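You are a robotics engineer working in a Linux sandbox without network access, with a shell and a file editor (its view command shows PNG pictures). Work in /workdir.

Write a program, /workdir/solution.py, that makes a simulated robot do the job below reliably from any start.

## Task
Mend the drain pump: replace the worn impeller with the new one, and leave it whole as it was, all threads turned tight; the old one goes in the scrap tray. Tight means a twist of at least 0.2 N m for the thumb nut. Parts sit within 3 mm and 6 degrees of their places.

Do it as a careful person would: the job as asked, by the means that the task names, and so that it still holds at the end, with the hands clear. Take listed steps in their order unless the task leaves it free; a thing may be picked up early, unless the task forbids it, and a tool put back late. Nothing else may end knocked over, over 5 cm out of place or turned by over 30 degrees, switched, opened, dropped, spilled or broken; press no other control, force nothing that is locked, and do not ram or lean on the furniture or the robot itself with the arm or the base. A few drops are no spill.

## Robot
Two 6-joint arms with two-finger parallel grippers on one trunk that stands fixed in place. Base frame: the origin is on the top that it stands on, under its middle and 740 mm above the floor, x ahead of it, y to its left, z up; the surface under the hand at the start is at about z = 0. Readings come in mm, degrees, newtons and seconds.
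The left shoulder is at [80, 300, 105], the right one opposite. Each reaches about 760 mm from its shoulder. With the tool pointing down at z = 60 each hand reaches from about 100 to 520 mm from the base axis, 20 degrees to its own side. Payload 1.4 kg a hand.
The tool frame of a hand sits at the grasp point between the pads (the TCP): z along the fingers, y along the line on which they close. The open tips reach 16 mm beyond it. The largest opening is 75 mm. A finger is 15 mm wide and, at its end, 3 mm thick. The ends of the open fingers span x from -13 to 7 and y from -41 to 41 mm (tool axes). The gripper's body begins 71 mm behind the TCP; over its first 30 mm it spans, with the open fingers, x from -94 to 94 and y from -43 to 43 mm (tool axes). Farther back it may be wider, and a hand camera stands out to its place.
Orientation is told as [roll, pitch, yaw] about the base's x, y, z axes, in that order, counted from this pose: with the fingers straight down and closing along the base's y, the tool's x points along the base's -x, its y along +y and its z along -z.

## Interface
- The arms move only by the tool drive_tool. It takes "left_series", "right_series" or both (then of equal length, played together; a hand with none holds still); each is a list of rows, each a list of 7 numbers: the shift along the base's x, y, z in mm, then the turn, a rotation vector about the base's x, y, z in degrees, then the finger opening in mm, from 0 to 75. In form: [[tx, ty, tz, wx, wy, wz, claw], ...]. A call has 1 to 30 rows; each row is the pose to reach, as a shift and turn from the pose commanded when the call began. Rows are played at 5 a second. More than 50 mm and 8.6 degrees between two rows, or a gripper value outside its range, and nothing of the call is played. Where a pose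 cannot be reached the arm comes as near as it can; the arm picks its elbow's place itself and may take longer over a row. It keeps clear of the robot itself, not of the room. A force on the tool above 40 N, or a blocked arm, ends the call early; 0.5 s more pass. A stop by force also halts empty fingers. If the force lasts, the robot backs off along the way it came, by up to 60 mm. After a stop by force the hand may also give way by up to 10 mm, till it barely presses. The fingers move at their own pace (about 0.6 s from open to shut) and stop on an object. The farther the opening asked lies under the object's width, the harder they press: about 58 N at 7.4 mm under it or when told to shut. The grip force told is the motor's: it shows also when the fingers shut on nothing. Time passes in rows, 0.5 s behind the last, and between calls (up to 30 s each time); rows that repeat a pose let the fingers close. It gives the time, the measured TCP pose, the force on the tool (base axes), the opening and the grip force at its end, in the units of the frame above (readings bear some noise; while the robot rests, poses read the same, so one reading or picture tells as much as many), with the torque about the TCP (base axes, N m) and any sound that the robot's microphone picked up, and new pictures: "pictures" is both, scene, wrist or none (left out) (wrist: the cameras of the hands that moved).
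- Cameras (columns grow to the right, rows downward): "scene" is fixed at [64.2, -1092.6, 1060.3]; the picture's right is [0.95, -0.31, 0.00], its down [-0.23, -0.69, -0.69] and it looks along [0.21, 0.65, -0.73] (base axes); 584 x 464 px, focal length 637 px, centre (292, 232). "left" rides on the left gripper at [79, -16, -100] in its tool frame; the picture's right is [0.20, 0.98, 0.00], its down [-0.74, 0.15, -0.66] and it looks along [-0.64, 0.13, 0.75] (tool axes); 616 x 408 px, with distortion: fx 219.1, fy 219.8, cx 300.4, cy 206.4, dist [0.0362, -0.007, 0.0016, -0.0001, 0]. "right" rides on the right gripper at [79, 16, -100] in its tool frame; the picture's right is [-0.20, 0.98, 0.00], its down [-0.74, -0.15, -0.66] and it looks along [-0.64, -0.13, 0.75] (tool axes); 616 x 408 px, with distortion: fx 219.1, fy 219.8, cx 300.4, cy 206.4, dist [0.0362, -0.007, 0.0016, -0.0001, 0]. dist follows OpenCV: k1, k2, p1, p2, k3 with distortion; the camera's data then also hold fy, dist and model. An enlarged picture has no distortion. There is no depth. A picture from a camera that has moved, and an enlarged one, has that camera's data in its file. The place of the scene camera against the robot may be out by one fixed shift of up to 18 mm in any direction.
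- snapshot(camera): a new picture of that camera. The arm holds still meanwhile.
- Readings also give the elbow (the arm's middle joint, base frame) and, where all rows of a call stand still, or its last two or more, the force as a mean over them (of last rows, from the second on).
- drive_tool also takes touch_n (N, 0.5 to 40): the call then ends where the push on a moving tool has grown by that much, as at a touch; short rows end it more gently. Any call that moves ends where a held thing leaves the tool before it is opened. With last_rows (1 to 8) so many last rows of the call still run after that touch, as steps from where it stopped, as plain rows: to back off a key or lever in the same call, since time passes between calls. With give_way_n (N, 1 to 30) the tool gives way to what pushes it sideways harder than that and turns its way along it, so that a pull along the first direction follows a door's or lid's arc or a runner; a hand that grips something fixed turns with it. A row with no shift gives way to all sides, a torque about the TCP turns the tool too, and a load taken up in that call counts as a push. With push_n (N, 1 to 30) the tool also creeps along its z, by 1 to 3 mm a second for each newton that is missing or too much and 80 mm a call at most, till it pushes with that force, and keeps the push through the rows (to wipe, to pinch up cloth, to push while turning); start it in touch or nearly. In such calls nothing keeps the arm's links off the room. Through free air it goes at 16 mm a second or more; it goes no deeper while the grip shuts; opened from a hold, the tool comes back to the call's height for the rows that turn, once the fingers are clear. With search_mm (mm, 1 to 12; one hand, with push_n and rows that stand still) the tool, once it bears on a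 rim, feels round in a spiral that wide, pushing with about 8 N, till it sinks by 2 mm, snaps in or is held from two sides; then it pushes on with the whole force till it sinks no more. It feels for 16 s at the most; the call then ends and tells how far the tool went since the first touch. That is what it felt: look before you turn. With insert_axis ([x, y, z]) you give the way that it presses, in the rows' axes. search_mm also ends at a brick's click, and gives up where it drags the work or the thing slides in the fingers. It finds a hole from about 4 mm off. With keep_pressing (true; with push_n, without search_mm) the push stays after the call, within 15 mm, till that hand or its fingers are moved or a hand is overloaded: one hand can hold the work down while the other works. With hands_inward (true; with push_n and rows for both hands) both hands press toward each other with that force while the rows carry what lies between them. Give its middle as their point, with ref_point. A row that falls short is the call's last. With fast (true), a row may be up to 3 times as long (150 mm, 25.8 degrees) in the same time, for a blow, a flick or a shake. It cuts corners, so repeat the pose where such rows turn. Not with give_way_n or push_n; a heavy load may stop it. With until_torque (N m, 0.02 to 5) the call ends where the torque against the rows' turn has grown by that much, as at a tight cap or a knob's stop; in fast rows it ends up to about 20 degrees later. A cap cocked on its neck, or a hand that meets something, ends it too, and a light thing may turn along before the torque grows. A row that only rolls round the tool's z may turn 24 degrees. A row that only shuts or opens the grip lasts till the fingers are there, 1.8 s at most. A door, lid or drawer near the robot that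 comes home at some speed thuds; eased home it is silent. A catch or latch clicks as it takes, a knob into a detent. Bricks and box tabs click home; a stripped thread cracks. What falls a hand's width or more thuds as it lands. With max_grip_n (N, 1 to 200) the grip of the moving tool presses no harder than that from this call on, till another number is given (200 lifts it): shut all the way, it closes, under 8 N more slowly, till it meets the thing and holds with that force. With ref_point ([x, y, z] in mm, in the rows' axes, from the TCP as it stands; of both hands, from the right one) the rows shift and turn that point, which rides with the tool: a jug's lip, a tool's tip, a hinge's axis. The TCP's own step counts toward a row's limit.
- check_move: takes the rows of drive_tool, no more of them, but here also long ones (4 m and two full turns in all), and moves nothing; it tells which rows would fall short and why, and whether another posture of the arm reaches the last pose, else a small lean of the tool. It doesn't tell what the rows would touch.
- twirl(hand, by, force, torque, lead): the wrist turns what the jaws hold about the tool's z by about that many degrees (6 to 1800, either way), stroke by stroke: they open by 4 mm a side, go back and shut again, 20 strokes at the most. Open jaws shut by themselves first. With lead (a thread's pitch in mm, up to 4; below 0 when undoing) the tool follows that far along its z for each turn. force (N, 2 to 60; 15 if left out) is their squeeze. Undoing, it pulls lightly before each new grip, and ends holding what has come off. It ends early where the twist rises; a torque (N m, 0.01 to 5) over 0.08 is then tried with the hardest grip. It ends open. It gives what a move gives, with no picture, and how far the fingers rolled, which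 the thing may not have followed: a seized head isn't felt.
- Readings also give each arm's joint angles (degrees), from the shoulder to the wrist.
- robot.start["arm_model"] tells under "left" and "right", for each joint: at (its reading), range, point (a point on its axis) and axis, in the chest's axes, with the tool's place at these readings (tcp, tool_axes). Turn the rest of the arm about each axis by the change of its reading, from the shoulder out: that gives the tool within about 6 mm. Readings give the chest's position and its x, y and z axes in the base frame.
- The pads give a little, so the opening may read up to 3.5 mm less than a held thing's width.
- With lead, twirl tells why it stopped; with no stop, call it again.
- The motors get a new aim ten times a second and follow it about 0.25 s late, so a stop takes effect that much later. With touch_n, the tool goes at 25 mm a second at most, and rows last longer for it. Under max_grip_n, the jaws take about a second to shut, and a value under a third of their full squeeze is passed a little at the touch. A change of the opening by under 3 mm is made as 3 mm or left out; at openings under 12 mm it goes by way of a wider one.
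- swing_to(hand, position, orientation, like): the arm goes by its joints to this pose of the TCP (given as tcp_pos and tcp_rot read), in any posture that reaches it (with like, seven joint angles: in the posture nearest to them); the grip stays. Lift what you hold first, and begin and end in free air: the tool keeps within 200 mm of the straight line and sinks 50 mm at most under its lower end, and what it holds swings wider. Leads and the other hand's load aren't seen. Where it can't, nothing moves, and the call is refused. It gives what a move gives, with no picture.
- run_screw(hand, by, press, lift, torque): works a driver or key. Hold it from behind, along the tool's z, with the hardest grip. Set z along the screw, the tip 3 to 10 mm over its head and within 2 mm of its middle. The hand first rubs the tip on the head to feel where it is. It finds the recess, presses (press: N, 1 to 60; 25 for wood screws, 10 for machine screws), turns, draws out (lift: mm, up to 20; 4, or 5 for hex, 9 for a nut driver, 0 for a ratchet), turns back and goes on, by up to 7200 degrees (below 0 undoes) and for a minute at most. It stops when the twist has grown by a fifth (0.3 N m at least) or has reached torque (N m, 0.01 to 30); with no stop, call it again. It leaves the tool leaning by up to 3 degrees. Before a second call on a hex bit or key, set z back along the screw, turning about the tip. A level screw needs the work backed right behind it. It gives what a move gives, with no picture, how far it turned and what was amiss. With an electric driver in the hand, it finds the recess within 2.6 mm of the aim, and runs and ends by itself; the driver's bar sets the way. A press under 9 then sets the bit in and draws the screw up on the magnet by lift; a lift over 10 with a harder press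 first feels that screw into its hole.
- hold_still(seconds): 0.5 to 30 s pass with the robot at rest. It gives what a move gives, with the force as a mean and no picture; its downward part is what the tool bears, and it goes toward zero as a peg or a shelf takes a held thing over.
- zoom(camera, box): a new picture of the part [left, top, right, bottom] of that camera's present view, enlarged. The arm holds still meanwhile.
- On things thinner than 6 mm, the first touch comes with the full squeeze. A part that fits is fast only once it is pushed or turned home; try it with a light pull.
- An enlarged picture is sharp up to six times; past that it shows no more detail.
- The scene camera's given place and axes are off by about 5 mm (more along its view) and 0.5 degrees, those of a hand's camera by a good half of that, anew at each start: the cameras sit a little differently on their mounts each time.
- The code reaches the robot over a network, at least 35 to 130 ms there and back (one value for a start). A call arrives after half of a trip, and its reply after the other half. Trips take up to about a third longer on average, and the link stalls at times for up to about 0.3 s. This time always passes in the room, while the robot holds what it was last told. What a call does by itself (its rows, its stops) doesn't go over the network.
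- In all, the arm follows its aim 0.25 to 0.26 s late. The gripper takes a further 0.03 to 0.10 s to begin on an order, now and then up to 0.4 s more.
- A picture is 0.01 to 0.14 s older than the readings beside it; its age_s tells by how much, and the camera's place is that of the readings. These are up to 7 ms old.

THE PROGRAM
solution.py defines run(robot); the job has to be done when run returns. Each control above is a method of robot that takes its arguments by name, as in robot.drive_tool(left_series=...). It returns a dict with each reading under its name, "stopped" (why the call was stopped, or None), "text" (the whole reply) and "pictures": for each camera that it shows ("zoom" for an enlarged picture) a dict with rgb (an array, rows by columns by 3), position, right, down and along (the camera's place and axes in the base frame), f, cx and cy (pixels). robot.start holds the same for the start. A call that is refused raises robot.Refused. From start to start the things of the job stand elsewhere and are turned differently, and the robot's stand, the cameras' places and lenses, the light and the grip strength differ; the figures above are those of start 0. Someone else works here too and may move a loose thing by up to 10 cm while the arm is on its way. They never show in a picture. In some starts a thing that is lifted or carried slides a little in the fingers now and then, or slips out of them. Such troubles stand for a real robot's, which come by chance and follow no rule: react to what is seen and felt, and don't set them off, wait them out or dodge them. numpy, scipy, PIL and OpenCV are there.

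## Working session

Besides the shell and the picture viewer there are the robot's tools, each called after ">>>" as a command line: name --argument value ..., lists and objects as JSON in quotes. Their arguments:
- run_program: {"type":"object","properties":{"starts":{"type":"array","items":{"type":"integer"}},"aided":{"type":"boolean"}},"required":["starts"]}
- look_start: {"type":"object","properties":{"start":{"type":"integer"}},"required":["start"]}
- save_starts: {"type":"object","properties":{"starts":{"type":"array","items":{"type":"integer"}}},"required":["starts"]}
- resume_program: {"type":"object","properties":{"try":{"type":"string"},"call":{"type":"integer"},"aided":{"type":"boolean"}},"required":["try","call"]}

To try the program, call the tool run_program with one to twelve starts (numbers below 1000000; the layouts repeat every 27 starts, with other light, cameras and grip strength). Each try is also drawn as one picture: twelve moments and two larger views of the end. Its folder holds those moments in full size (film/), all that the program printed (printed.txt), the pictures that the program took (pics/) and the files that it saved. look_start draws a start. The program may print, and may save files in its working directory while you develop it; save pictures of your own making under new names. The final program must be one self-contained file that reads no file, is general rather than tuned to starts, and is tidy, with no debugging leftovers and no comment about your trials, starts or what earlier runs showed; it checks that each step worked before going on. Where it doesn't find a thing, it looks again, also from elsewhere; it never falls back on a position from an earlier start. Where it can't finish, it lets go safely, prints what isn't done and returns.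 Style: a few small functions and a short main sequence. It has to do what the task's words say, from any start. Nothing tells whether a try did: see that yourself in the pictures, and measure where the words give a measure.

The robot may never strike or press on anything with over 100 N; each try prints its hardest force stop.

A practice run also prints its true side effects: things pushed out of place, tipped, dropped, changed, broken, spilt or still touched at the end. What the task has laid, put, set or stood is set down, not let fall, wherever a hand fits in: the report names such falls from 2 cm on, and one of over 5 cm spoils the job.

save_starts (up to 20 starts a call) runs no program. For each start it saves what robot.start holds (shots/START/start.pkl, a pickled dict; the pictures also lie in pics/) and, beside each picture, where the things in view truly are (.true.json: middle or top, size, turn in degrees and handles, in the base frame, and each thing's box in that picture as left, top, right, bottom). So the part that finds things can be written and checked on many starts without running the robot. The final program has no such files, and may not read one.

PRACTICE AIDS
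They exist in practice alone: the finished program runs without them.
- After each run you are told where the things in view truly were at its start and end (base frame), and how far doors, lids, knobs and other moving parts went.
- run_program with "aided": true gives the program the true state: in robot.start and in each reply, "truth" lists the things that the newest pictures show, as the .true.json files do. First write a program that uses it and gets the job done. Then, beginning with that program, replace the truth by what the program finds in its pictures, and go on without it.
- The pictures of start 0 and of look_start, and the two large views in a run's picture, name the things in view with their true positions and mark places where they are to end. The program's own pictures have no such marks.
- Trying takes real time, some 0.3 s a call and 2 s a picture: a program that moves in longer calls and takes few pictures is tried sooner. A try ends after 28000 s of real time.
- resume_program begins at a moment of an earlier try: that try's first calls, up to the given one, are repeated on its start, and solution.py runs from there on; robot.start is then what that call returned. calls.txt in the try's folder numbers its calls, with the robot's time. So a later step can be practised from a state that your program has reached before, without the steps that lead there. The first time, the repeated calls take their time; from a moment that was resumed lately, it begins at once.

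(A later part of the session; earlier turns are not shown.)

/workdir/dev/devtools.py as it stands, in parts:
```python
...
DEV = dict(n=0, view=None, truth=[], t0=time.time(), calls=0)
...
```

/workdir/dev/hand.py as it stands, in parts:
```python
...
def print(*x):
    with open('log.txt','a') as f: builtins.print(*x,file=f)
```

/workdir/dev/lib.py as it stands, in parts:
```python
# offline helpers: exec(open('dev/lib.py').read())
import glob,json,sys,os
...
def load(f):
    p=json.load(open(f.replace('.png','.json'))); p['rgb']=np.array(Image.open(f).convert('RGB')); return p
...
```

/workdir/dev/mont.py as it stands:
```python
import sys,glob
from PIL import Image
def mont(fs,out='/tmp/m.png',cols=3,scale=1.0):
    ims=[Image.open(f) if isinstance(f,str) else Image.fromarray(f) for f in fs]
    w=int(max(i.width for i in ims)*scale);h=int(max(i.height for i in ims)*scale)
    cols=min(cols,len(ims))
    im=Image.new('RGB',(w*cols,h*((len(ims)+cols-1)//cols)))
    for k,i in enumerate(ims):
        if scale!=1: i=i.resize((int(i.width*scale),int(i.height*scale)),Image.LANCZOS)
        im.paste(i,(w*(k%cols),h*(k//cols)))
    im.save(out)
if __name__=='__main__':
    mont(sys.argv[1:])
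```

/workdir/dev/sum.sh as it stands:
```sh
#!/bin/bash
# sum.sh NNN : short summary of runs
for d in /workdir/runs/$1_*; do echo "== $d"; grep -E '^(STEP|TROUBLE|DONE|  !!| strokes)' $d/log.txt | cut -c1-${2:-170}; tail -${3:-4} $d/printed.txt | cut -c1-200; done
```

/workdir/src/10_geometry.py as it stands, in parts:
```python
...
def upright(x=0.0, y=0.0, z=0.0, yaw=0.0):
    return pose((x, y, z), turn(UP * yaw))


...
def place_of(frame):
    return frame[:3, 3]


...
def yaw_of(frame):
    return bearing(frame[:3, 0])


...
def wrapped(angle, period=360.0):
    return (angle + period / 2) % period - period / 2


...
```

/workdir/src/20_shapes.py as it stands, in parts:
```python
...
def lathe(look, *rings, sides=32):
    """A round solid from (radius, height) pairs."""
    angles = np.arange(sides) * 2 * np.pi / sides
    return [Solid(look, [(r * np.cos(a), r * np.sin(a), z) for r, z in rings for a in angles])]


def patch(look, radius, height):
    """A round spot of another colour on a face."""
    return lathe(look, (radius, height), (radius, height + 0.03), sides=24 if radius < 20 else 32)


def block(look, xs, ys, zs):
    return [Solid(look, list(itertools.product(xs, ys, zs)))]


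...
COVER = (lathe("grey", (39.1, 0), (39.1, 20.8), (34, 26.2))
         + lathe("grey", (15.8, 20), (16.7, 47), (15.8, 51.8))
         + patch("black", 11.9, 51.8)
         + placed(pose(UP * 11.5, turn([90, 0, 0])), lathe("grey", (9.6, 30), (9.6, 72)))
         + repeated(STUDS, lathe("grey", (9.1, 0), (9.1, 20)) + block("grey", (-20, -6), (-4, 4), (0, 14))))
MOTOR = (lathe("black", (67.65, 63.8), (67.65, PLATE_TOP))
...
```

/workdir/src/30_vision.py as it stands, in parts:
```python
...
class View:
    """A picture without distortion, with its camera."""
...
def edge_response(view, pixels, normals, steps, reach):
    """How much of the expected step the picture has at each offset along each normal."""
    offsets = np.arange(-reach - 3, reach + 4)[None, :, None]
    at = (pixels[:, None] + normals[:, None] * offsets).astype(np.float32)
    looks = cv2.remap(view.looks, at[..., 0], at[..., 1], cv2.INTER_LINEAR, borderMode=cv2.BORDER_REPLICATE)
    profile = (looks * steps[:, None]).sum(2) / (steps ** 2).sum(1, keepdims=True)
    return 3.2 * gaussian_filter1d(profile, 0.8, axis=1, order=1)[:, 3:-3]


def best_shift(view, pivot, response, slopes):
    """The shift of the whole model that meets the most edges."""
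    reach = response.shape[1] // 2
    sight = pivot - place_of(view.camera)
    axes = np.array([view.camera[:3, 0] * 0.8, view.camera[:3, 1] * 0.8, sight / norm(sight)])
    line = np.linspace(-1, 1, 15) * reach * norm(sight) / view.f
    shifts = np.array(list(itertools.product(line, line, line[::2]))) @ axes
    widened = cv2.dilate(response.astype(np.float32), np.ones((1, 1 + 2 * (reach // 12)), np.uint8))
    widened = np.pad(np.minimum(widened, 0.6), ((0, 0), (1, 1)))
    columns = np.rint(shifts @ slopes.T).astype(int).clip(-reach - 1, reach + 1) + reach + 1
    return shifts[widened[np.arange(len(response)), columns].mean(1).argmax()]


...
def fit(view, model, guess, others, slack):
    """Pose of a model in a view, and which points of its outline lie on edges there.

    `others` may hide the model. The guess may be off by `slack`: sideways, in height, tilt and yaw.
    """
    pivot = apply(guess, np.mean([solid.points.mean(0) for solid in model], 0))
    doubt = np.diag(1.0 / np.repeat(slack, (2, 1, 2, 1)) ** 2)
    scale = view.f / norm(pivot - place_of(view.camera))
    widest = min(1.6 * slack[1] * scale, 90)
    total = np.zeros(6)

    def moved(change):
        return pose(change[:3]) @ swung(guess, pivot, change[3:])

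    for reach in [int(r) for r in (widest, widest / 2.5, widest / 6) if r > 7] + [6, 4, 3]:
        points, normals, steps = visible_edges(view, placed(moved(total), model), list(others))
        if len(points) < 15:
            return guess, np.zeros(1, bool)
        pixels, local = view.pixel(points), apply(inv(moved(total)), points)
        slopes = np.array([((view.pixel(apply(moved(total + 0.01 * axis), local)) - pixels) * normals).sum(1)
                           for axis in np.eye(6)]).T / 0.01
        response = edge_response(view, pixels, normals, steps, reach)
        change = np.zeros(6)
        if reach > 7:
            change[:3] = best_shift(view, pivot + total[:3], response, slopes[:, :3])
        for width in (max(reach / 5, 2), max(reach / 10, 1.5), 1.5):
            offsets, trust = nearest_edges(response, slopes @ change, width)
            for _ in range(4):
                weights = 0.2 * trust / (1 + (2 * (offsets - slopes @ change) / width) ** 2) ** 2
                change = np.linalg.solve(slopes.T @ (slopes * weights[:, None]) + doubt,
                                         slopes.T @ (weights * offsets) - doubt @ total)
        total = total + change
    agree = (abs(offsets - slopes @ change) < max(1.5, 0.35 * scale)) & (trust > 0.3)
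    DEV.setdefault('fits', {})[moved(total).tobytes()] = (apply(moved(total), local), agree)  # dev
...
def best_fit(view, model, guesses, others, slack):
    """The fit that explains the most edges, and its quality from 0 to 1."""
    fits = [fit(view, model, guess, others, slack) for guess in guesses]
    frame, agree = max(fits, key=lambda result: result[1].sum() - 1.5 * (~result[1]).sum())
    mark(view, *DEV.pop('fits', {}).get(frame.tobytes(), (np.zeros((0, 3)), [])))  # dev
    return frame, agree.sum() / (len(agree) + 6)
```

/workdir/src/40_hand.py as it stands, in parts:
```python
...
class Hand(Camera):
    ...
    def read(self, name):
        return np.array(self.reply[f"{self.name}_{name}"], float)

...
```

>>> run_program --starts '[4,5,10,19]' --aided true

```text
start 4: the program crashed; ended at 626 s after 504 calls; force stops 0; side effects: none; picture: runs/028_start4/film.png
truly, at the start (base frame, mm): drain pump motor middle [215.0, -66.0, 51.0], turned -72.0 degrees; new impeller middle [215.0, -278.0, 12.0], turned -96.0 degrees; pump cover middle [211.0, -67.0, 96.0], turned -72.0 degrees; thumb nut middle [268.0, -49.0, 99.0], turned -72.0 degrees; thumb nut middle [173.0, -28.0, 99.0], turned -72.0 degrees; thumb nut middle [203.0, -121.0, 99.0], turned -72.0 degrees; pump scrap top [402.0, -202.0, 4.0], turned 113.0 degrees; coiled drain hose middle [460.0, 310.0, 39.0], turned -90.0 degrees; scrap tray middle [402.0, -202.0, 14.0], turned 113.0 degrees; leaflet middle [681.0, -319.0, 133.0], turned -89.0 degrees; tool case middle [470.0, -730.0, 58.0], turned -2.0 degrees
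truly, at the end (base frame, mm): drain pump motor middle [216.0, -67.0, 51.0], turned -72.0 degrees; new impeller middle [215.0, -278.0, 12.0], turned -96.0 degrees; pump cover middle [326.0, -411.0, 26.0], turned 0.0 degrees; thumb nut middle [130.0, 63.0, 9.0], turned 50.0 degrees; thumb nut middle [56.0, -64.0, 9.0], turned 62.0 degrees; thumb nut middle [290.0, -213.0, 9.0], turned -171.0 degrees; worn impeller middle [216.0, -67.0, 82.0], turned -72.0 degrees; pump scrap top [402.0, -202.0, 4.0], turned 113.0 degrees; coiled drain hose middle [460.0, 310.0, 39.0], turned -90.0 degrees; scrap tray middle [402.0, -202.0, 14.0], turned 113.0 degrees; leaflet middle [681.0, -319.0, 133.0], turned -89.0 degrees
Traceback (most recent call last):
  File "solution.py", line 1196, in run
    persist(cell, step, part)
    ~~~~~~~^^^^^^^^^^^^^^^^^^
  File "solution.py", line 1183, in persist
    raise reason
  File "solution.py", line 1176, in persist
    recover(cell)
    ~~~~~~~^^^^^^
  File "solution.py", line 1168, in recover
    find(cell, part)
    ~~~~^^^^^^^^^^^^
  File "solution.py", line 782, in find
    raise Trouble(f"the {part.name} is not to be found")
<run_path>.Trouble: the cover is not to be found

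start 5: the program crashed; ended at 1164 s after 857 calls; force stops 0; side effects: none; picture: runs/028_start5/film.png
truly, at the start (base frame, mm): drain pump motor middle [456.0, -314.0, 51.0], turned -106.0 degrees; new impeller middle [245.0, -280.0, 12.0], turned 28.0 degrees; pump cover middle [452.0, -314.0, 96.0], turned -106.0 degrees; thumb nut middle [510.0, -330.0, 99.0], turned -106.0 degrees; thumb nut middle [442.0, -260.0, 99.0], turned -106.0 degrees; thumb nut middle [416.0, -354.0, 99.0], turned -105.0 degrees; pump scrap top [395.0, -99.0, 4.0], turned -111.0 degrees; coiled drain hose middle [460.0, 210.0, 39.0], turned -90.0 degrees; tool case middle [470.0, -830.0, 58.0], turned -2.0 degrees; scrap tray middle [395.0, -99.0, 14.0], turned -111.0 degrees
truly, at the end (base frame, mm): drain pump motor middle [454.0, -316.0, 51.0], turned -102.0 degrees; new impeller middle [454.0, -316.0, 82.0], turned 78.0 degrees; pump cover middle [298.0, -582.0, 26.0], turned 0.0 degrees; thumb nut middle [325.0, -437.0, 9.0], turned -115.0 degrees; thumb nut middle [277.0, -363.0, 9.0], turned -67.0 degrees; thumb nut middle [477.0, -736.0, 13.0], turned -75.0 degrees; worn impeller middle [395.0, -96.0, 16.0], turned -51.0 degrees; pump scrap top [395.0, -99.0, 4.0], turned -111.0 degrees; coiled drain hose middle [460.0, 210.0, 39.0], turned -90.0 degrees
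Traceback (most recent call last):
  File "solution.py", line 1196, in run
    persist(cell, step, part)
    ~~~~~~~^^^^^^^^^^^^^^^^^^
  File "solution.py", line 1183, in persist
    raise reason
  File "solution.py", line 1176, in persist
    recover(cell)
    ~~~~~~~^^^^^^
  File "solution.py", line 1168, in recover
    find(cell, part)
    ~~~~^^^^^^^^^^^^
  File "solution.py", line 782, in find
    raise Trouble(f"the {part.name} is not to be found")
<run_path>.Trouble: the cover is not to be found

start 10: the program crashed; ended at 715 s after 580 calls; force stops 0; side effects: none; picture: runs/028_start10/film.png
truly, at the start (base frame, mm): drain pump motor middle [302.0, 135.0, 51.0], turned 21.0 degrees; new impeller middle [458.0, 190.0, 12.0], turned 178.0 degrees; pump cover middle [304.0, 132.0, 96.0], turned 21.0 degrees; thumb nut middle [282.0, 187.0, 99.0], turned 21.0 degrees; thumb nut middle [267.0, 91.0, 99.0], turned 21.0 degrees; thumb nut middle [358.0, 127.0, 99.0], turned 21.0 degrees; pump scrap top [224.0, -88.0, 4.0], turned -29.0 degrees; leaflet middle [379.0, 359.0, 133.0], turned -2.0 degrees; scrap tray middle [224.0, -88.0, 14.0], turned -29.0 degrees
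truly, at the end (base frame, mm): drain pump motor middle [300.0, 133.0, 51.0], turned 23.0 degrees; new impeller middle [301.0, 133.0, 82.0], turned 83.0 degrees; pump cover middle [401.0, -51.0, 26.0], turned 2.0 degrees; thumb nut middle [130.0, 88.0, 9.0], turned 97.0 degrees; thumb nut middle [171.0, 30.0, 9.0], turned -53.0 degrees; thumb nut middle [407.0, 226.0, 9.0], turned -7.0 degrees; worn impeller middle [226.0, -90.0, 16.0], turned 1.0 degrees; pump scrap top [224.0, -88.0, 4.0], turned -29.0 degrees; leaflet middle [379.0, 359.0, 133.0], turned -2.0 degrees; scrap tray middle [224.0, -88.0, 14.0], turned -29.0 degrees
Traceback (most recent call last):
  File "solution.py", line 1196, in run
    persist(cell, step, part)
    ~~~~~~~^^^^^^^^^^^^^^^^^^
  File "solution.py", line 1183, in persist
    raise reason
  File "solution.py", line 1176, in persist
    recover(cell)
    ~~~~~~~^^^^^^
  File "solution.py", line 1168, in recover
    find(cell, part)
    ~~~~^^^^^^^^^^^^
  File "solution.py", line 782, in find
    raise Trouble(f"the {part.name} is not to be found")
<run_path>.Trouble: the cover is not to be found

start 19: the program crashed; ended at 592 s after 392 calls; force stops 1, the hardest at 40 N; side effects: none; picture: runs/028_start19/film.png
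truly, at the start (base frame, mm): drain pump motor middle [345.0, -144.0, 51.0], turned -149.0 degrees; new impeller middle [300.0, 79.0, 12.0], turned 113.0 degrees; pump cover middle [343.0, -141.0, 96.0], turned -149.0 degrees; thumb nut middle [374.0, -192.0, 99.0], turned -149.0 degrees; thumb nut middle [372.0, -95.0, 99.0], turned -149.0 degrees; thumb nut middle [289.0, -145.0, 99.0], turned -149.0 degrees; worn impeller middle [345.0, -144.0, 82.0], turned -149.0 degrees; pump scrap top [567.0, 34.0, 4.0], turned 97.0 degrees; leaflet middle [352.0, -363.0, 133.0], turned -179.0 degrees; scrap tray middle [567.0, 34.0, 14.0], turned 97.0 degrees
truly, at the end (base frame, mm): drain pump motor middle [338.0, -160.0, 51.0], turned -158.0 degrees; new impeller middle [300.0, 79.0, 12.0], turned 113.0 degrees; pump cover middle [147.0, 53.0, 26.0], turned -3.0 degrees; thumb nut middle [170.0, -82.0, 9.0], turned -12.0 degrees; thumb nut middle [240.0, -13.0, 9.0], turned 124.0 degrees; thumb nut middle [220.0, -63.0, 9.0], turned -26.0 degrees; worn impeller middle [339.0, -160.0, 82.0], turned -158.0 degrees; pump scrap top [567.0, 34.0, 4.0], turned 97.0 degrees; leaflet middle [352.0, -363.0, 133.0], turned -179.0 degrees; scrap tray middle [567.0, 34.0, 14.0], turned 97.0 degrees
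Traceback (most recent call last):
  File "solution.py", line 1196, in run
    persist(cell, step, part)
    ~~~~~~~^^^^^^^^^^^^^^^^^^
  File "solution.py", line 1176, in persist
    recover(cell)
    ~~~~~~~^^^^^^
  File "solution.py", line 1165, in recover
    hand.sync()
    ~~~~~~~~~^^
  File "solution.py", line 606, in sync
    self.reply = self.robot.swing_to(hand=self.name, position=place_of(self.aim).tolist(),
                 ~~~~~~~~~~~~~~~~~~~^^^^^^^^^^^^^^^^^^^^^^^^^^^^^^^^^^^^^^^^^^^^^^^^^^^^^^
Refused: it found no way there; nothing moved
```

```bash
cd /workdir; dev/sum.sh 028 200 0
```

```text
== /workdir/runs/028_start10
STEP study cover call 25 41
STEP park thumb nut call 28 48
 strokes [40, 'left', 10, -147, 53]
STEP park thumb nut call 84 343
 strokes [26, 'left', 10, -167, 33]
STEP park thumb nut call 142 593
 strokes [26, 'left', 10, -153, 47]
STEP park cover call 199 794
TROUBLE the cover is not where it should be
TROUBLE the cover is not to be found
TROUBLE the cover is not to be found
STEP park cover call 335 1003
STEP study worn impeller call 335 1003
STEP scrap worn impeller call 338 1007
STEP mount new impeller call 362 1044
STEP mount cover call 393 1104
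TROUBLE the cover is not where it should be
TROUBLE the cover is not to be found
STEP mount cover call 448 1176
TROUBLE the cover is not where it should be
TROUBLE the cover is not to be found
TROUBLE the cover is not to be found
TROUBLE the cover is not to be found
== /workdir/runs/028_start19
STEP study cover call 24 42
STEP park thumb nut call 26 48
 strokes [48, 'right', 10, 65, 175]
STEP park thumb nut call 112 465
 strokes [30, 'right', 10, 98, 278]
STEP park thumb nut call 171 744
 strokes [27, 'right', 10, 90, 290]
STEP park cover call 225 989
TROUBLE the cover is not where it should be
TROUBLE the cover is not to be found
TROUBLE the cover is not to be found
STEP park cover call 378 1222
STEP study worn impeller call 378 1222
STEP scrap worn impeller call 381 1228
  !! 389 588.6 l 7 [ 329.4 -156.7  105.6] lag [ -2.5 -20.2  33.2] F [ 5.  -5.6  1.4] T [1 0 1] gap 34.0 0.1  stops so far: 1, the hardest at 40 N | stopped in row 3 (left hand): the force on the tool 
TROUBLE the left arm stopped: stopped in row 3 (left hand): the force on the tool passed its limit at 40 N (the readings are from after the stop); the commanded pose is now the measured one
  !! 390 590.0 l 1 [ 329.8 -156.6  105.2] lag [ 0.4  0.1 -0.4] F [ 0.   0.5 -0.1] T [-1  0  0] gap 46.2 0.0  stops so far: 1, the hardest at 40 N
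  !! 391 591.4 l 4 [ 328.5 -155.8  142. ] lag [-0.7  0.6 -8.3] F [ 4.8 -6.2  2.6] T [ 2  4 -5] gap 46.2 0.0  stops so far: 1, the hardest at 40 N
== /workdir/runs/028_start4
STEP study cover call 82 129
STEP park thumb nut call 84 136
 strokes [26, 'right', 10, 21, 221]
STEP park thumb nut call 139 420
 strokes [40, 'right', 10, 109, 239]
STEP park thumb nut call 210 712
 strokes [26, 'right', 10, 22, 222]
STEP park cover call 265 924
TROUBLE the cover is not where it should be
TROUBLE the cover is not to be found
TROUBLE the cover is not to be found
TROUBLE the cover is not to be found
TROUBLE the cover is not to be found
TROUBLE the cover is not to be found
== /workdir/runs/028_start5
STEP study cover call 32 62
STEP park thumb nut call 34 69
 strokes [58, 'right', 20, 53, 153]
  !! 86 154.8 r 17 [ 506.5 -326.9  117.7] lag [-2.6 -0.3  0.4] F [-7.8 -0.8 -3.5] T [ 5 -5  5] gap 38.0 0.0 True right hand out of reach, approached as far as the arm can: row 17 (row 17: joint 4 at i
TROUBLE the right arm stopped: out of reach
STEP park thumb nut call 89 362
 strokes [51, 'right', 20, 42, 162]
STEP park thumb nut call 136 491
 strokes [32, 'right', 10, 32, 192]
TROUBLE a thumb nut does not come undone
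STEP park thumb nut call 198 803
 strokes [32, 'right', 10, 30, 190]
STEP park thumb nut call 252 1010
 strokes [26, 'right', 10, -5, 195]
TROUBLE the hand does not come to rest where it should
STEP park thumb nut call 276 1045
 strokes [29, 'right', 10, 6, 186]
  !! 330 636.2 r 15 [ 390.9 -313.6  176.8] lag [ 76.6 -94.3 103.7] F [ 2.3 -0.2  0.4] T [6 3 4] gap 22.3 0.1  stopped in row 5 (right hand): the held thing left the tool; the commanded pose is now the
TROUBLE the right arm stopped: stopped in row 5 (right hand): the held thing left the tool; the commanded pose is now the measured one
TROUBLE the thumb nut is not to be found
STEP park thumb nut call 376 1344
STEP park cover call 376 1344
TROUBLE the cover is not where it should be
TROUBLE the cover is not to be found
TROUBLE the cover is not to be found
TROUBLE the cover is not to be found
TROUBLE the cover is not to be found
STEP park cover call 580 1627
STEP study worn impeller call 580 1627
STEP scrap worn impeller call 582 1631
STEP mount new impeller call 606 1673
STEP mount cover call 640 1738
TROUBLE the cover is not where it should be
TROUBLE the cover is not to be found
TROUBLE the cover is not to be found
TROUBLE the cover is not to be found
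TROUBLE the cover is not to be found
TROUBLE the cover is not to be found
```

```bash
cd /workdir && for s in 10 19 4 5; do echo == $s; awk '/STEP park cover/{f=1} f{print} /TROUBLE the cover is not to be/{exit}' runs/028_start$s/log.txt | grep -v '^    \.' | cut -c1-170 | head -${N:-32} | tail -$([ $s = 10 ] && echo 32 || echo 14); done
```

```text
== 10
STEP park cover call 199 794
 plan cover 2.54
 travel left level 150 [300.8 127.  162.8] [-37.7  -1.4  94.9  71.5 102.5 -42. ]
   see 70 pump 0.84 [304.5 129.5   3.4] [-0.5 -0.7 21.2] (300, 133, 51, 23, 0)
   see 70 cover 0.8 [303.5 129.7  73.5] [-0.5 -0.8 21.2] (302, 130, 96, 23, 0)
  miss [  2.    2.2 -24.8] 0.87 [-1.5 -0.6 -4.7  0.5 -2.7 -0.1]
   see 71 pump 0.85 [304.3 130.8   2.8] [-0.4 -0.6 21.5] (300, 133, 51, 23, 0)
   see 71 cover 0.83 [303.4 130.9  73. ] [-0.5 -0.7 21.5] (302, 130, 96, 23, 0)
  miss [ 0.   3.  -1.6] 0.63 [-0.8 -0.2 -3.5  1.  -0.4 -0. ]
   see 72 pump 0.85 [304.6 130.9   2.7] [-0.3 -0.7 21.5] (300, 133, 51, 23, 0)
   see 72 cover 0.84 [303.6 130.9  72.9] [-0.4 -0.8 21.4] (302, 130, 96, 23, 0)
  miss [-0.7  0.3 -0.8] 0.25 [-1.4 -0.7 -2.1  1.3  0.2 -1.8]
   see 73 pump 0.83 [303.8 130.4   3. ] [-0.4 -0.6 21.5] (300, 133, 51, 23, 0)
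   see 73 cover 0.81 [302.9 130.5  73.3] [-0.6 -0.6 21.3] (302, 130, 96, 23, 0)
  lift 6.6
 travel left level 180 [401.2 -50.2  89.7] [-46.7  46.2  45.4  73.   99.5 -30.3]
   see 74 cover 0.79 [400.4 -47.9  54.5] [-0.3 -0.6  0.4] (399, -46, 76, 2, 1)
  covered 0 357 821
   see 75 cover 0.44 [404.  -52.7   4.9] [-0.5 -0.7 -9. ] (401, -51, 26, 2, 0)
TROUBLE the cover is not where it should be
   candidate [410. -55.   0.] 0.58
   spot 76 cover 0.43 [403.8 -52.    5.4] [  -0.2   -0.1 -119.9] (401, -51, 26, 2, 0)
   candidate [515. 230.   0.] 0.5
   spot 77 cover 0.19 [503.7 208.3  30. ] [  0.1   0.3 -94.2] (401, -51, 26, 2, 0)
   candidate [555.  10.   0.] 0.49
   spot 78 cover 0.04 [565.4  35.8  21.4] [  0.    0.  104.7] (401, -51, 26, 2, 0)
 travel left level 90 [264. 250. 200.] [-13.8 -15.1  97.6  82.6  90.    0. ]
   candidate [405. -55.   0.] 0.63
   spot 79 cover 0.43 [399.5 -49.9   3.4] [   0.2    0.9 -120. ] (401, -51, 26, 2, 0)
   candidate [310. 190.   0.] 0.57
   spot 80 cover 0.21 [319.3 150.7  12.2] [ 0.1 -0.3 47.3] (401, -51, 26, 2, 0)
   candidate [560.  90.   0.] 0.55
== 19
   see 84 cover 0.39 [143.8  61.2   4.5] [0.3 0.  0.3] (147, 53, 26, -3, 0)
TROUBLE the cover is not where it should be
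   candidate [140.  65.   0.] 0.59
   spot 85 cover 0.31 [142.9  61.5   3.6] [  -0.1    0.4 -119.1] (147, 53, 26, -3, 0)
   candidate [ 65. 195.   0.] 0.58
   spot 86 cover 0.37 [ 73.3 224.3  24.3] [   0.2    0.1 -117.6] (147, 53, 26, -3, 0)
   candidate [50. 10.  0.] 0.54
   spot 87 cover 0.15 [31.6 16.1 11.8] [  0.3  -0.5 178.1] (147, 53, 26, -3, 0)
 travel right level 90 [ 263.8 -249.2  200. ] [ 14.  -15.1  97.6  82.6  90.   -0. ]
   candidate [ 465. -115.    0.] 0.58
   spot 88 cover 0.2 [447.4 -94.1   4.3] [  0.2   0.2 -44.1] (147, 53, 26, -3, 0)
   candidate [ 285. -150.    0.] 0.54
   spot 89 cover 0.2 [ 311.3 -161.8   -8.7] [  0.1   0.1 121. ] (147, 53, 26, -3, 0)
   candidate [540. -85.   0.] 0.54
== 4
   spot 121 cover 0.0 [465. 205.   0.] [  0.   0. 180.] (326, -411, 26, 0, 0)
   candidate [ 320. -405.    0.] 0.7
   spot 122 cover 0.37 [ 321.8 -405.    -2.7] [-1.3  0.9  1.1] (326, -411, 26, 0, 0)
   candidate [ 80. 180.   0.] 0.67
   spot 123 cover 0.0 [ 80. 180.   0.] [  0.   0. 120.] (326, -411, 26, 0, 0)
 travel right level 90 [ 270.  -297.2  200. ] [  0.8 -15.1  97.6  82.6  90.    0. ]
   candidate [ 320. -410.    0.] 0.76
   spot 124 cover 0.5 [ 319.2 -410.6   -3. ] [-0.4  2.  -0. ] (326, -411, 26, 0, 0)
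   candidate [ 495. -425.    0.] 0.64
   spot 125 cover 0.23 [ 516.2 -431.    21. ] [ 0.   0.  73.9] (326, -411, 26, 0, 0)
   candidate [ 520. -215.    0.] 0.62
   spot 126 cover 0.31 [ 530.7 -198.4   46. ] [  0.3  -0.2 124.5] (326, -411, 26, 0, 0)
 travel right level 90 [ 257.3 -228.2  200. ] [ 20.  -15.1  97.6  82.6  90.   -0. ]
   candidate [ 320. -415.    0.] 0.73
== 5
   see 148 cover 0.46 [ 299.  -578.2    1.4] [ 1.   1.4 -0.8] (298, -582, 26, 0, 0)
TROUBLE the cover is not where it should be
   candidate [ 305. -575.    0.] 0.64
   spot 149 cover 0.43 [ 297.5 -578.4    3.4] [ 0.1  0.9 -1.5] (298, -582, 26, 0, 0)
   candidate [ 540. -580.    0.] 0.63
   spot 150 cover 0.32 [ 544.9 -559.5   35.7] [  0.4  -0.2 167.4] (298, -582, 26, 0, 0)
   candidate [460. 235.   0.] 0.61
   spot 151 cover 0.46 [457.3 194.    1.8] [ 0.6  0.6 85.7] (298, -582, 26, 0, 0)
 travel right level 90 [ 136.2 -495.7  200. ] [-68.7 -15.1  97.6  82.6  90.    0. ]
   candidate [ 300. -590.    0.] 0.79
   spot 152 cover 0.44 [ 298.  -586.     1.7] [  -0.3   -0.2 -120.9] (298, -582, 26, 0, 0)
   candidate [ 270. -645.    0.] 0.63
   spot 153 cover 0.2 [ 269.  -643.6   -4.4] [  0.2  -0.  106.5] (298, -582, 26, 0, 0)
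   candidate [ 270. -520.    0.] 0.58
```

```bash
cd /workdir && python3 dev/mont.py runs/028_start10/fit074.jpg runs/028_start10/fit075.jpg runs/028_start10/fit079.jpg runs/028_start19/fit084.jpg runs/028_start4/fit124.jpg runs/028_start5/fit148.jpg
```

```text
(no output)
```

View /tmp/m.png

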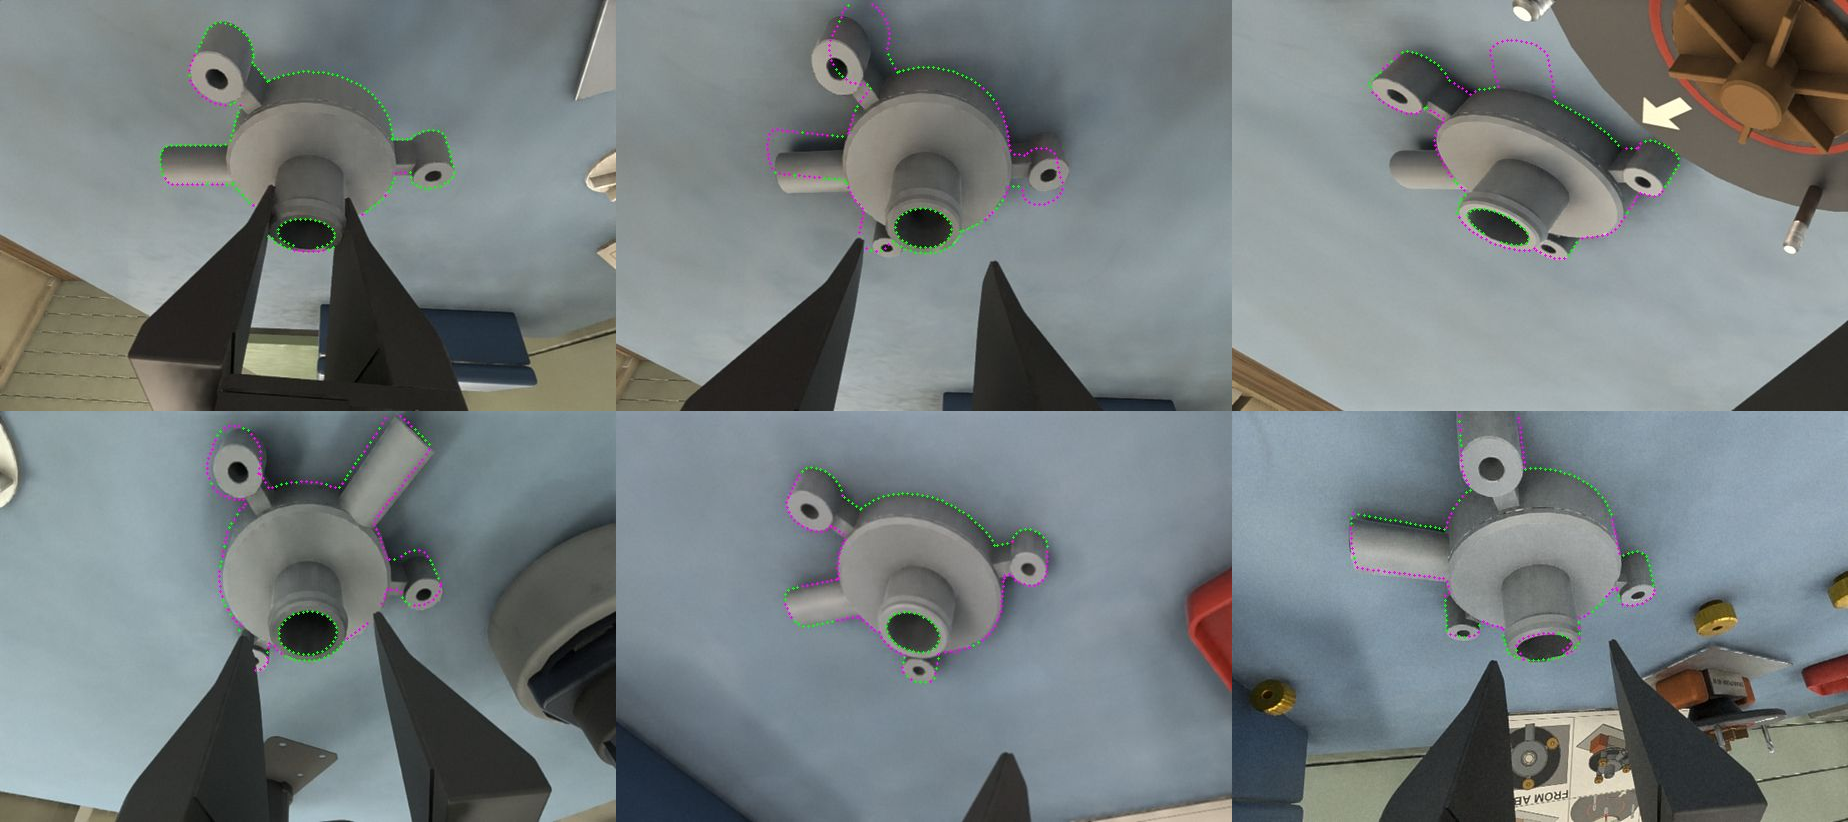

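```bash
cd /workdir && ls runs/028_start10/pics | sed -n '100,110p'; ls runs/028_start10/pics | wc -l; python3 - <<'EOF'
def sub(path, old, new, count=1):
    s = open(path).read()
    assert old in s, (path, old)
    open(path, 'w').write(s.replace(old, new, count))
sub('src/30_vision.py', '''    profile = (looks * steps[:, None]).sum(2) / (steps ** 2).sum(1, keepdims=True)
    return 3.2 * gaussian_filter1d(profile, 0.8, axis=1, order=1)[:, 3:-3]
''', '''    shares = gaussian_filter1d(looks, 0.8, axis=1, order=1)[:, 3:-3] * steps[:, None]
    faint = abs(steps[:, 0]) < 0.2  # light and shade decide which side of such an edge is darker
    shares[faint, :, 0] = abs(shares[faint, :, 0])
    return 3.2 * shares.sum(2) / (steps ** 2).sum(1, keepdims=True)
''')
sub('src/20_shapes.py', '''lathe("grey", (9.1, 0), (9.1, 20)) + block("grey", (-20, -6), (-4, 4), (0, 14))))''',
 '''lathe("grey", (9.1, 0), (9.1, 20)) + patch("black", 3.8, 20)
                    + block("grey", (-20, -6), (-4, 4), (0, 14))))''')
open('dev/lib.py','a').write('''
DEV['n']=0
def zooms(run):
    return sorted(glob.glob('/workdir/runs/%s/pics/*zoom*.png'%run), key=lambda f:int(os.path.basename(f).split('_')[0]))
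''')
EOF
cat > /tmp/t.py <<'EOF'
exec(open('dev/lib.py').read())
import re
rng=np.random.default_rng(0)
ims=[]
for run in ['028_start10','028_start19','028_start4','028_start5']:
    Z=zooms(run); rows=[]
    lines=[l for l in open('runs/%s/log.txt'%run) if re.match(r'   (spot|see) \d+ cover',l)]
    print(run,len(Z),len(lines), lines[-1][:60])
EOF
python3 /tmp/t.py; cat runs/028_start10/pics/$(ls runs/028_start10/pics | grep zoom | grep json | sed -n 50p) | cut -c1-700
```

```text
134_zoom.png
137_zoom.json
137_zoom.png
139_zoom.json
139_zoom.png
142_zoom.json
142_zoom.png
144_zoom.json
144_zoom.png
147_zoom.json
147_zoom.png
642
028_start10 254 169    spot 254 cover 0.17 [ 6.6 -5.1 -7.5] [ -0.4   0.2 101. ] 
028_start19 158 76    spot 154 cover 0.55 [143.  55.  -3.] [ 0.6  0.  -2.7] (14
028_start4 240 125    spot 240 cover 0.17 [39.6 29.  32.1] [-0.4  0.2 92.1] (32
028_start5 383 224    spot 383 cover 0.27 [ 436.9 -323.3   -1.7] [-0.  -0.4 93.
{"position": [262.9, 154.6, 245.9], "right": [0.347, 0.9365, -0.0515], "down": [0.5845, -0.1729, 0.7928], "along": [0.7334, -0.3052, -0.6073], "f": 382.0, "cx": 322.5, "cy": 352.6, "age_s": 0.041}
```

```bash
cd /workdir && cat > /tmp/t.py <<'EOF'
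exec(open('dev/lib.py').read())
import re
from multiprocessing import Pool
def job(a):
    f,p,e,t=a
    v=View(load(f)); good=norm(p[:2]-t[:2])<25
    yaws=[t[3]+k for k in (6,126,246)] if good else [e[2]+k for k in (0,60,120)]
    T,q=best_fit(v,COVER,[upright(p[0],p[1],p[2] if good else 0,y) for y in yaws],[],(25,25,2,8))
    return good,q,wrapped(yaw_of(T)-t[3]),T[2,3],f,(v.im if hasattr(v,'im') else v.rgb)
jobs=[]
for run in ['028_start10','028_start19','028_start4','028_start5']:
    Z=zooms(run); seen=set()
    for l in open('runs/%s/log.txt'%run):
        m=re.match(r'   spot (\d+) cover \S+ \[(.*?)\] \[(.*?)\] \((.*)\)',l)
        if m:
            p,e=(np.array(m[i].split(),float) for i in (2,3)); t=np.array(m[4].split(','),float)
            key=tuple(np.round(load(Z[int(m[1])-1])['position'],-1))+tuple(np.round(p[:2]/40))
            if key not in seen: seen.add(key); jobs.append((Z[int(m[1])-1],p,e,t))
print(len(jobs))
with Pool(4) as P: R=P.map(job,jobs)
print('true',sorted([(round(float(r[1]),2),int(r[2])) for r in R if r[0]]))
print('false',sorted([(round(float(r[1]),2),int(r[3])) for r in R if not r[0]])[-12:])
mont([r[5] for r in sorted([r for r in R if r[0]],key=lambda r:r[1])[:6]]+[r[5] for r in sorted([r for r in R if not r[0]],key=lambda r:r[1])[-3:]])
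EOF
nproc; time python3 /tmp/t.py
```

```text
2
308
true [(0.36, 123), (0.42, 0), (0.46, 118), (0.47, 3), (0.5, 123), (0.52, 122), (0.7, -122), (0.83, 0), (0.84, -1), (0.85, -2), (0.87, -1), (0.88, 0), (0.88, 2), (0.89, -1), (0.89, -1), (0.89, 0), (0.89, 0), (0.89, 0), (0.9, -2), (0.9, 0), (0.9, 0), (0.9, 2), (0.91, -1), (0.91, -1), (0.91, 0), (0.91, 0), (0.91, 0), (0.92, -2), (0.92, -1), (0.92, 0), (0.93, -1), (0.93, 0), (0.93, 0), (0.94, 0), (0.94, 0), (0.94, 1), (0.95, 0), (0.95, 1)]
false [(0.4, -53), (0.42, -14), (0.42, 20), (0.44, 4), (0.44, 27), (0.44, 27), (0.45, 10), (0.46, 7), (0.47, 23), (0.5, 19), (0.51, 18), (0.54, 4)]
real	0m53.191s
user	1m37.852s
sys	0m1.128s
```

View /tmp/m.png

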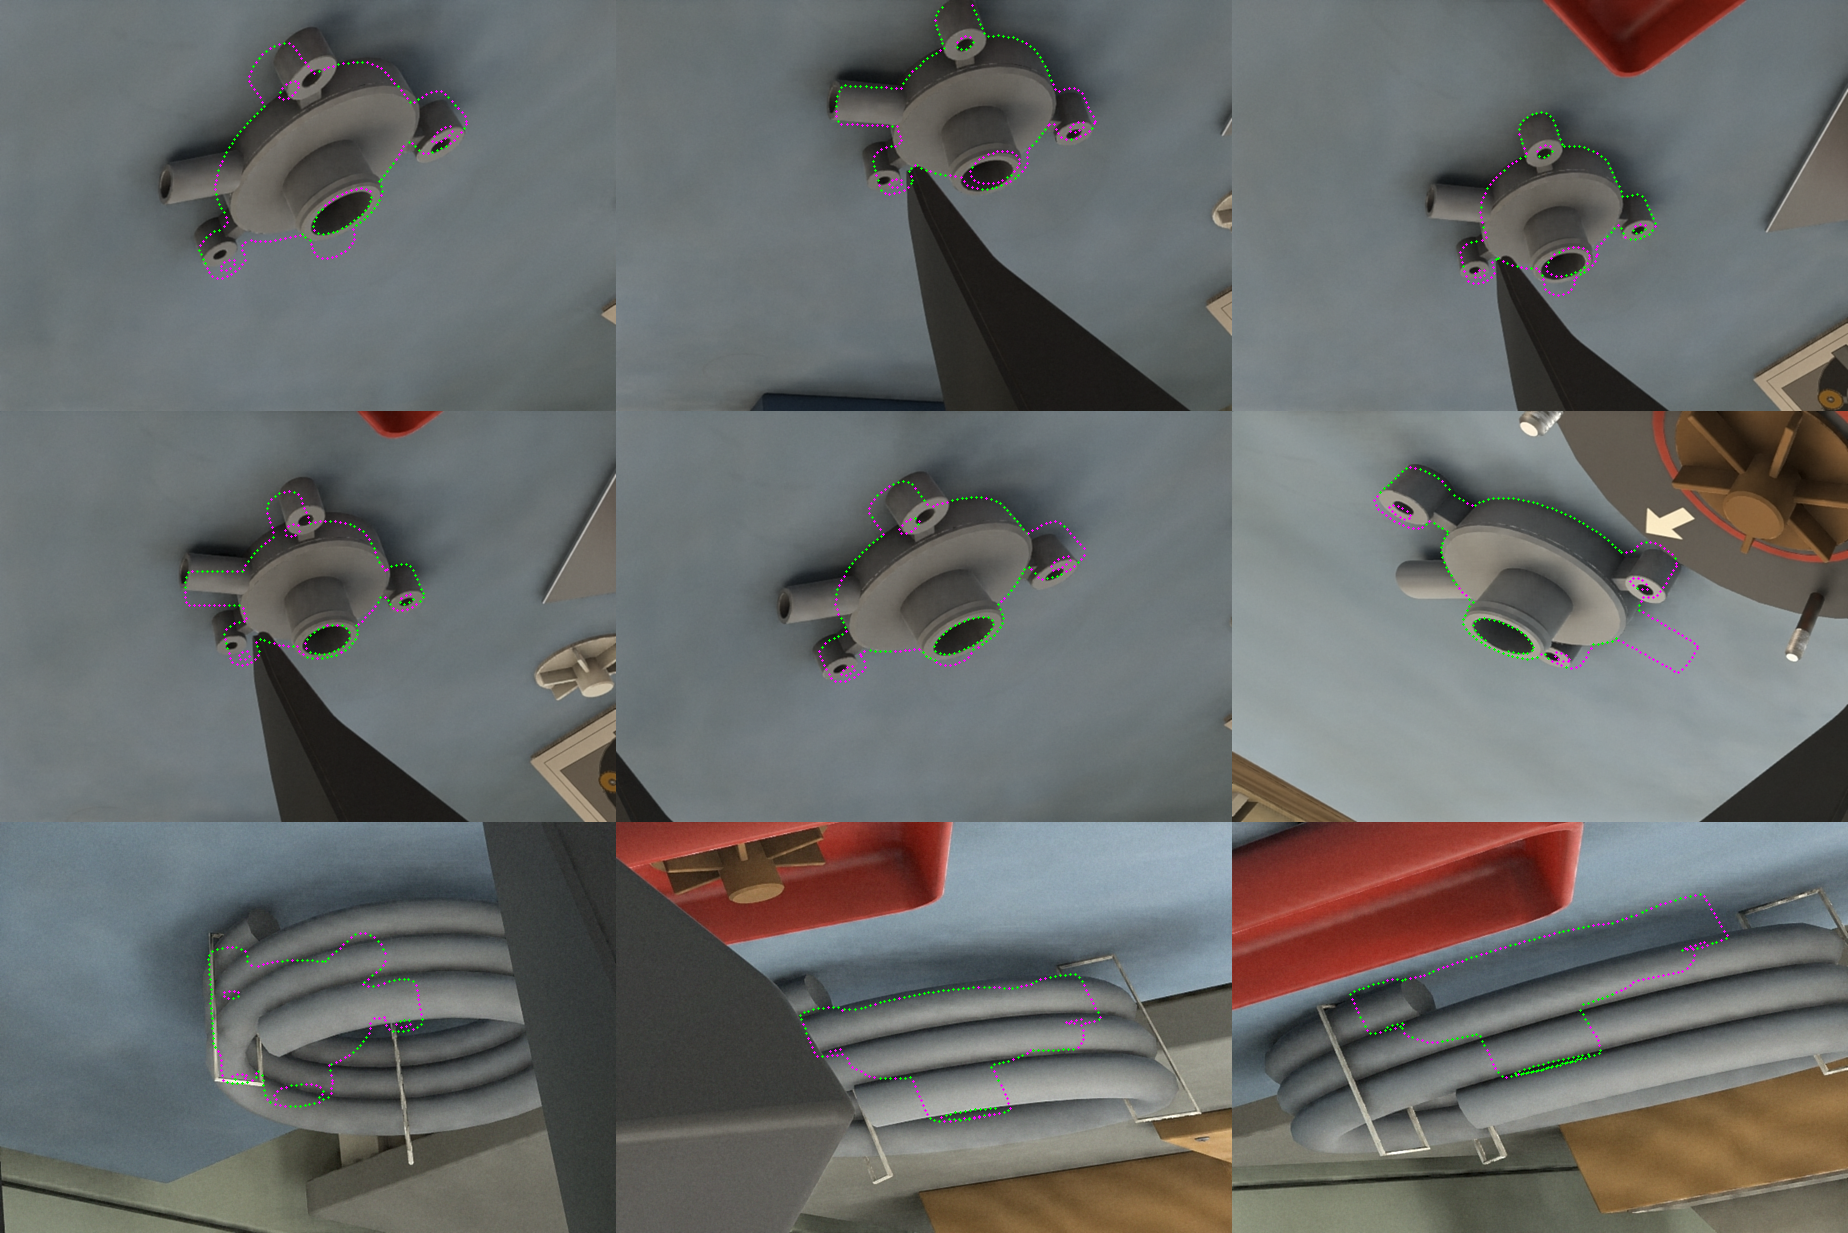

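```bash
cd /workdir && python3 - <<'EOF'
def sub(path, old, new, count=1):
    s = open(path).read()
    assert old in s, (path, old)
    open(path, 'w').write(s.replace(old, new, count))
sub('src/30_vision.py', '''def best_shift(view, pivot, response, slopes):
    """The shift of the whole model that meets the most edges."""
    reach = response.shape[1] // 2
    sight = pivot - place_of(view.camera)
    axes = np.array([view.camera[:3, 0] * 0.8, view.camera[:3, 1] * 0.8, sight / norm(sight)])
    line = np.linspace(-1, 1, 15) * reach * norm(sight) / view.f
    shifts = np.array(list(itertools.product(line, line, line[::2]))) @ axes
''', '''def best_shift(response, slopes, extent):
    """The shift of the whole model, up to an extent along each axis, that meets the most edges."""
    reach, line = response.shape[1] // 2, np.linspace(-1, 1, 13)
    shifts = np.array(list(itertools.product(line, line, line[::2]))) * extent
''')
sub('src/30_vision.py', '''            change[:3] = best_shift(view, pivot + total[:3], response, slopes[:, :3])
''', '''            change[:3] = best_shift(response, slopes[:, :3], 1.2 * slack[:3] * reach / widest)
''')
sub('src/30_vision.py', '''    doubt = np.diag(1.0 / np.repeat(slack, (2, 1, 2, 1)) ** 2)
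    scale = view.f / norm(pivot - place_of(view.camera))
    widest = min(1.6 * slack[1] * scale, 90)
    total = np.zeros(6)
''', '''    slack, scale = np.repeat(slack, (2, 1, 2, 1)), view.f / norm(pivot - place_of(view.camera))
    doubt, widest, total = np.diag(1.0 / slack ** 2), min(1.6 * max(slack[:3]) * scale, 90), np.zeros(6)
''')
sub('src/30_vision.py', '''    fits = [fit(view, model, guess, others, slack) for guess in guesses]
    frame, agree = max(fits, key=lambda result: result[1].sum() - 1.5 * (~result[1]).sum())
''', '''    def best(fits):
        return max(fits, key=lambda result: result[1].sum() - 1.5 * (~result[1]).sum())

    frame, agree = best([fit(view, model, guess, others, slack) for guess in guesses])
    if 0.25 < agree.mean() < 0.75:
        frame, agree = best([(frame, agree)] + [fit(view, model, frame @ upright(yaw=yaw), others, np.minimum(slack, 6))
                                                for yaw in (-5, 0, 5)])
''')
EOF
cat > /tmp/t.py <<'EOF'
exec(open('dev/lib.py').read())
import re
from multiprocessing import Pool
def job(a):
    f,p,e,t,seed=a
    rng=np.random.default_rng(seed)
    v=View(load(f)); good=norm(p[:2]-t[:2])<25
    y0=t[3]+rng.uniform(0,15)
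    yaws=[y0+k+d for k in (0,120,240) for d in (0,-15)] if good else [e[2]+k for k in (0,60,120)]
    d=rng.uniform(-10,10,2)*good
    T,q=best_fit(v,COVER,[upright(p[0]+d[0],p[1]+d[1],0,y) for y in yaws],[],(20,10,2,8))
    return good,q,wrapped(yaw_of(T)-t[3]),T[2,3],f,(v.im if hasattr(v,'im') else v.rgb)
jobs=[]
for run in ['028_start10','028_start19','028_start4','028_start5']:
    Z=zooms(run); seen=set()
    for l in open('runs/%s/log.txt'%run):
        m=re.match(r'   spot (\d+) cover (\S+) \[(.*?)\] \[(.*?)\] \((.*)\)',l)
        if m:
            p,e=(np.array(m[i].split(),float) for i in (3,4)); t=np.array(m[5].split(','),float)
            key=tuple(np.round(load(Z[int(m[1])-1])['position'],-1))+tuple(np.round(p[:2]/40))
            if key not in seen and float(m[2])>.22: seen.add(key); jobs.append((Z[int(m[1])-1],p,e,t,len(jobs)))
print(len(jobs))
with Pool(2) as P: R=P.map(job,jobs)
print('true',sorted([(round(float(r[1]),2),int(r[2])) for r in R if r[0]]))
print('false',sorted([(round(float(r[1]),2),int(r[3])) for r in R if not r[0]])[-12:])
mont([r[5] for r in sorted([r for r in R if r[0]],key=lambda r:r[1])[:3]]+[r[5] for r in sorted([r for r in R if not r[0]],key=lambda r:r[1])[-3:]])
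EOF
time python3 /tmp/t.py
```

```text
114
true [(0.78, 118), (0.83, 0), (0.84, -2), (0.85, -2), (0.85, -1), (0.87, -2), (0.87, -2), (0.88, -2), (0.88, -1), (0.88, 0), (0.88, 2), (0.89, -2), (0.89, -1), (0.89, -1), (0.89, 0), (0.89, 0), (0.89, 0), (0.89, 2), (0.9, -2), (0.9, -2), (0.9, 0), (0.9, 0), (0.9, 0), (0.91, -2), (0.91, -1), (0.91, 0), (0.91, 0), (0.92, -2), (0.92, -1), (0.92, 0), (0.93, -1), (0.93, 0), (0.93, 0), (0.94, 0), (0.94, 0), (0.94, 1), (0.95, 0), (0.95, 0), (0.95, 1)]
false [(0.39, 6), (0.4, 0), (0.4, 21), (0.41, 7), (0.42, 0), (0.42, 12), (0.43, 6), (0.44, 3), (0.44, 11), (0.45, 3), (0.45, 6), (0.52, 3)]
real	0m18.656s
user	0m28.756s
sys	0m0.818s
```

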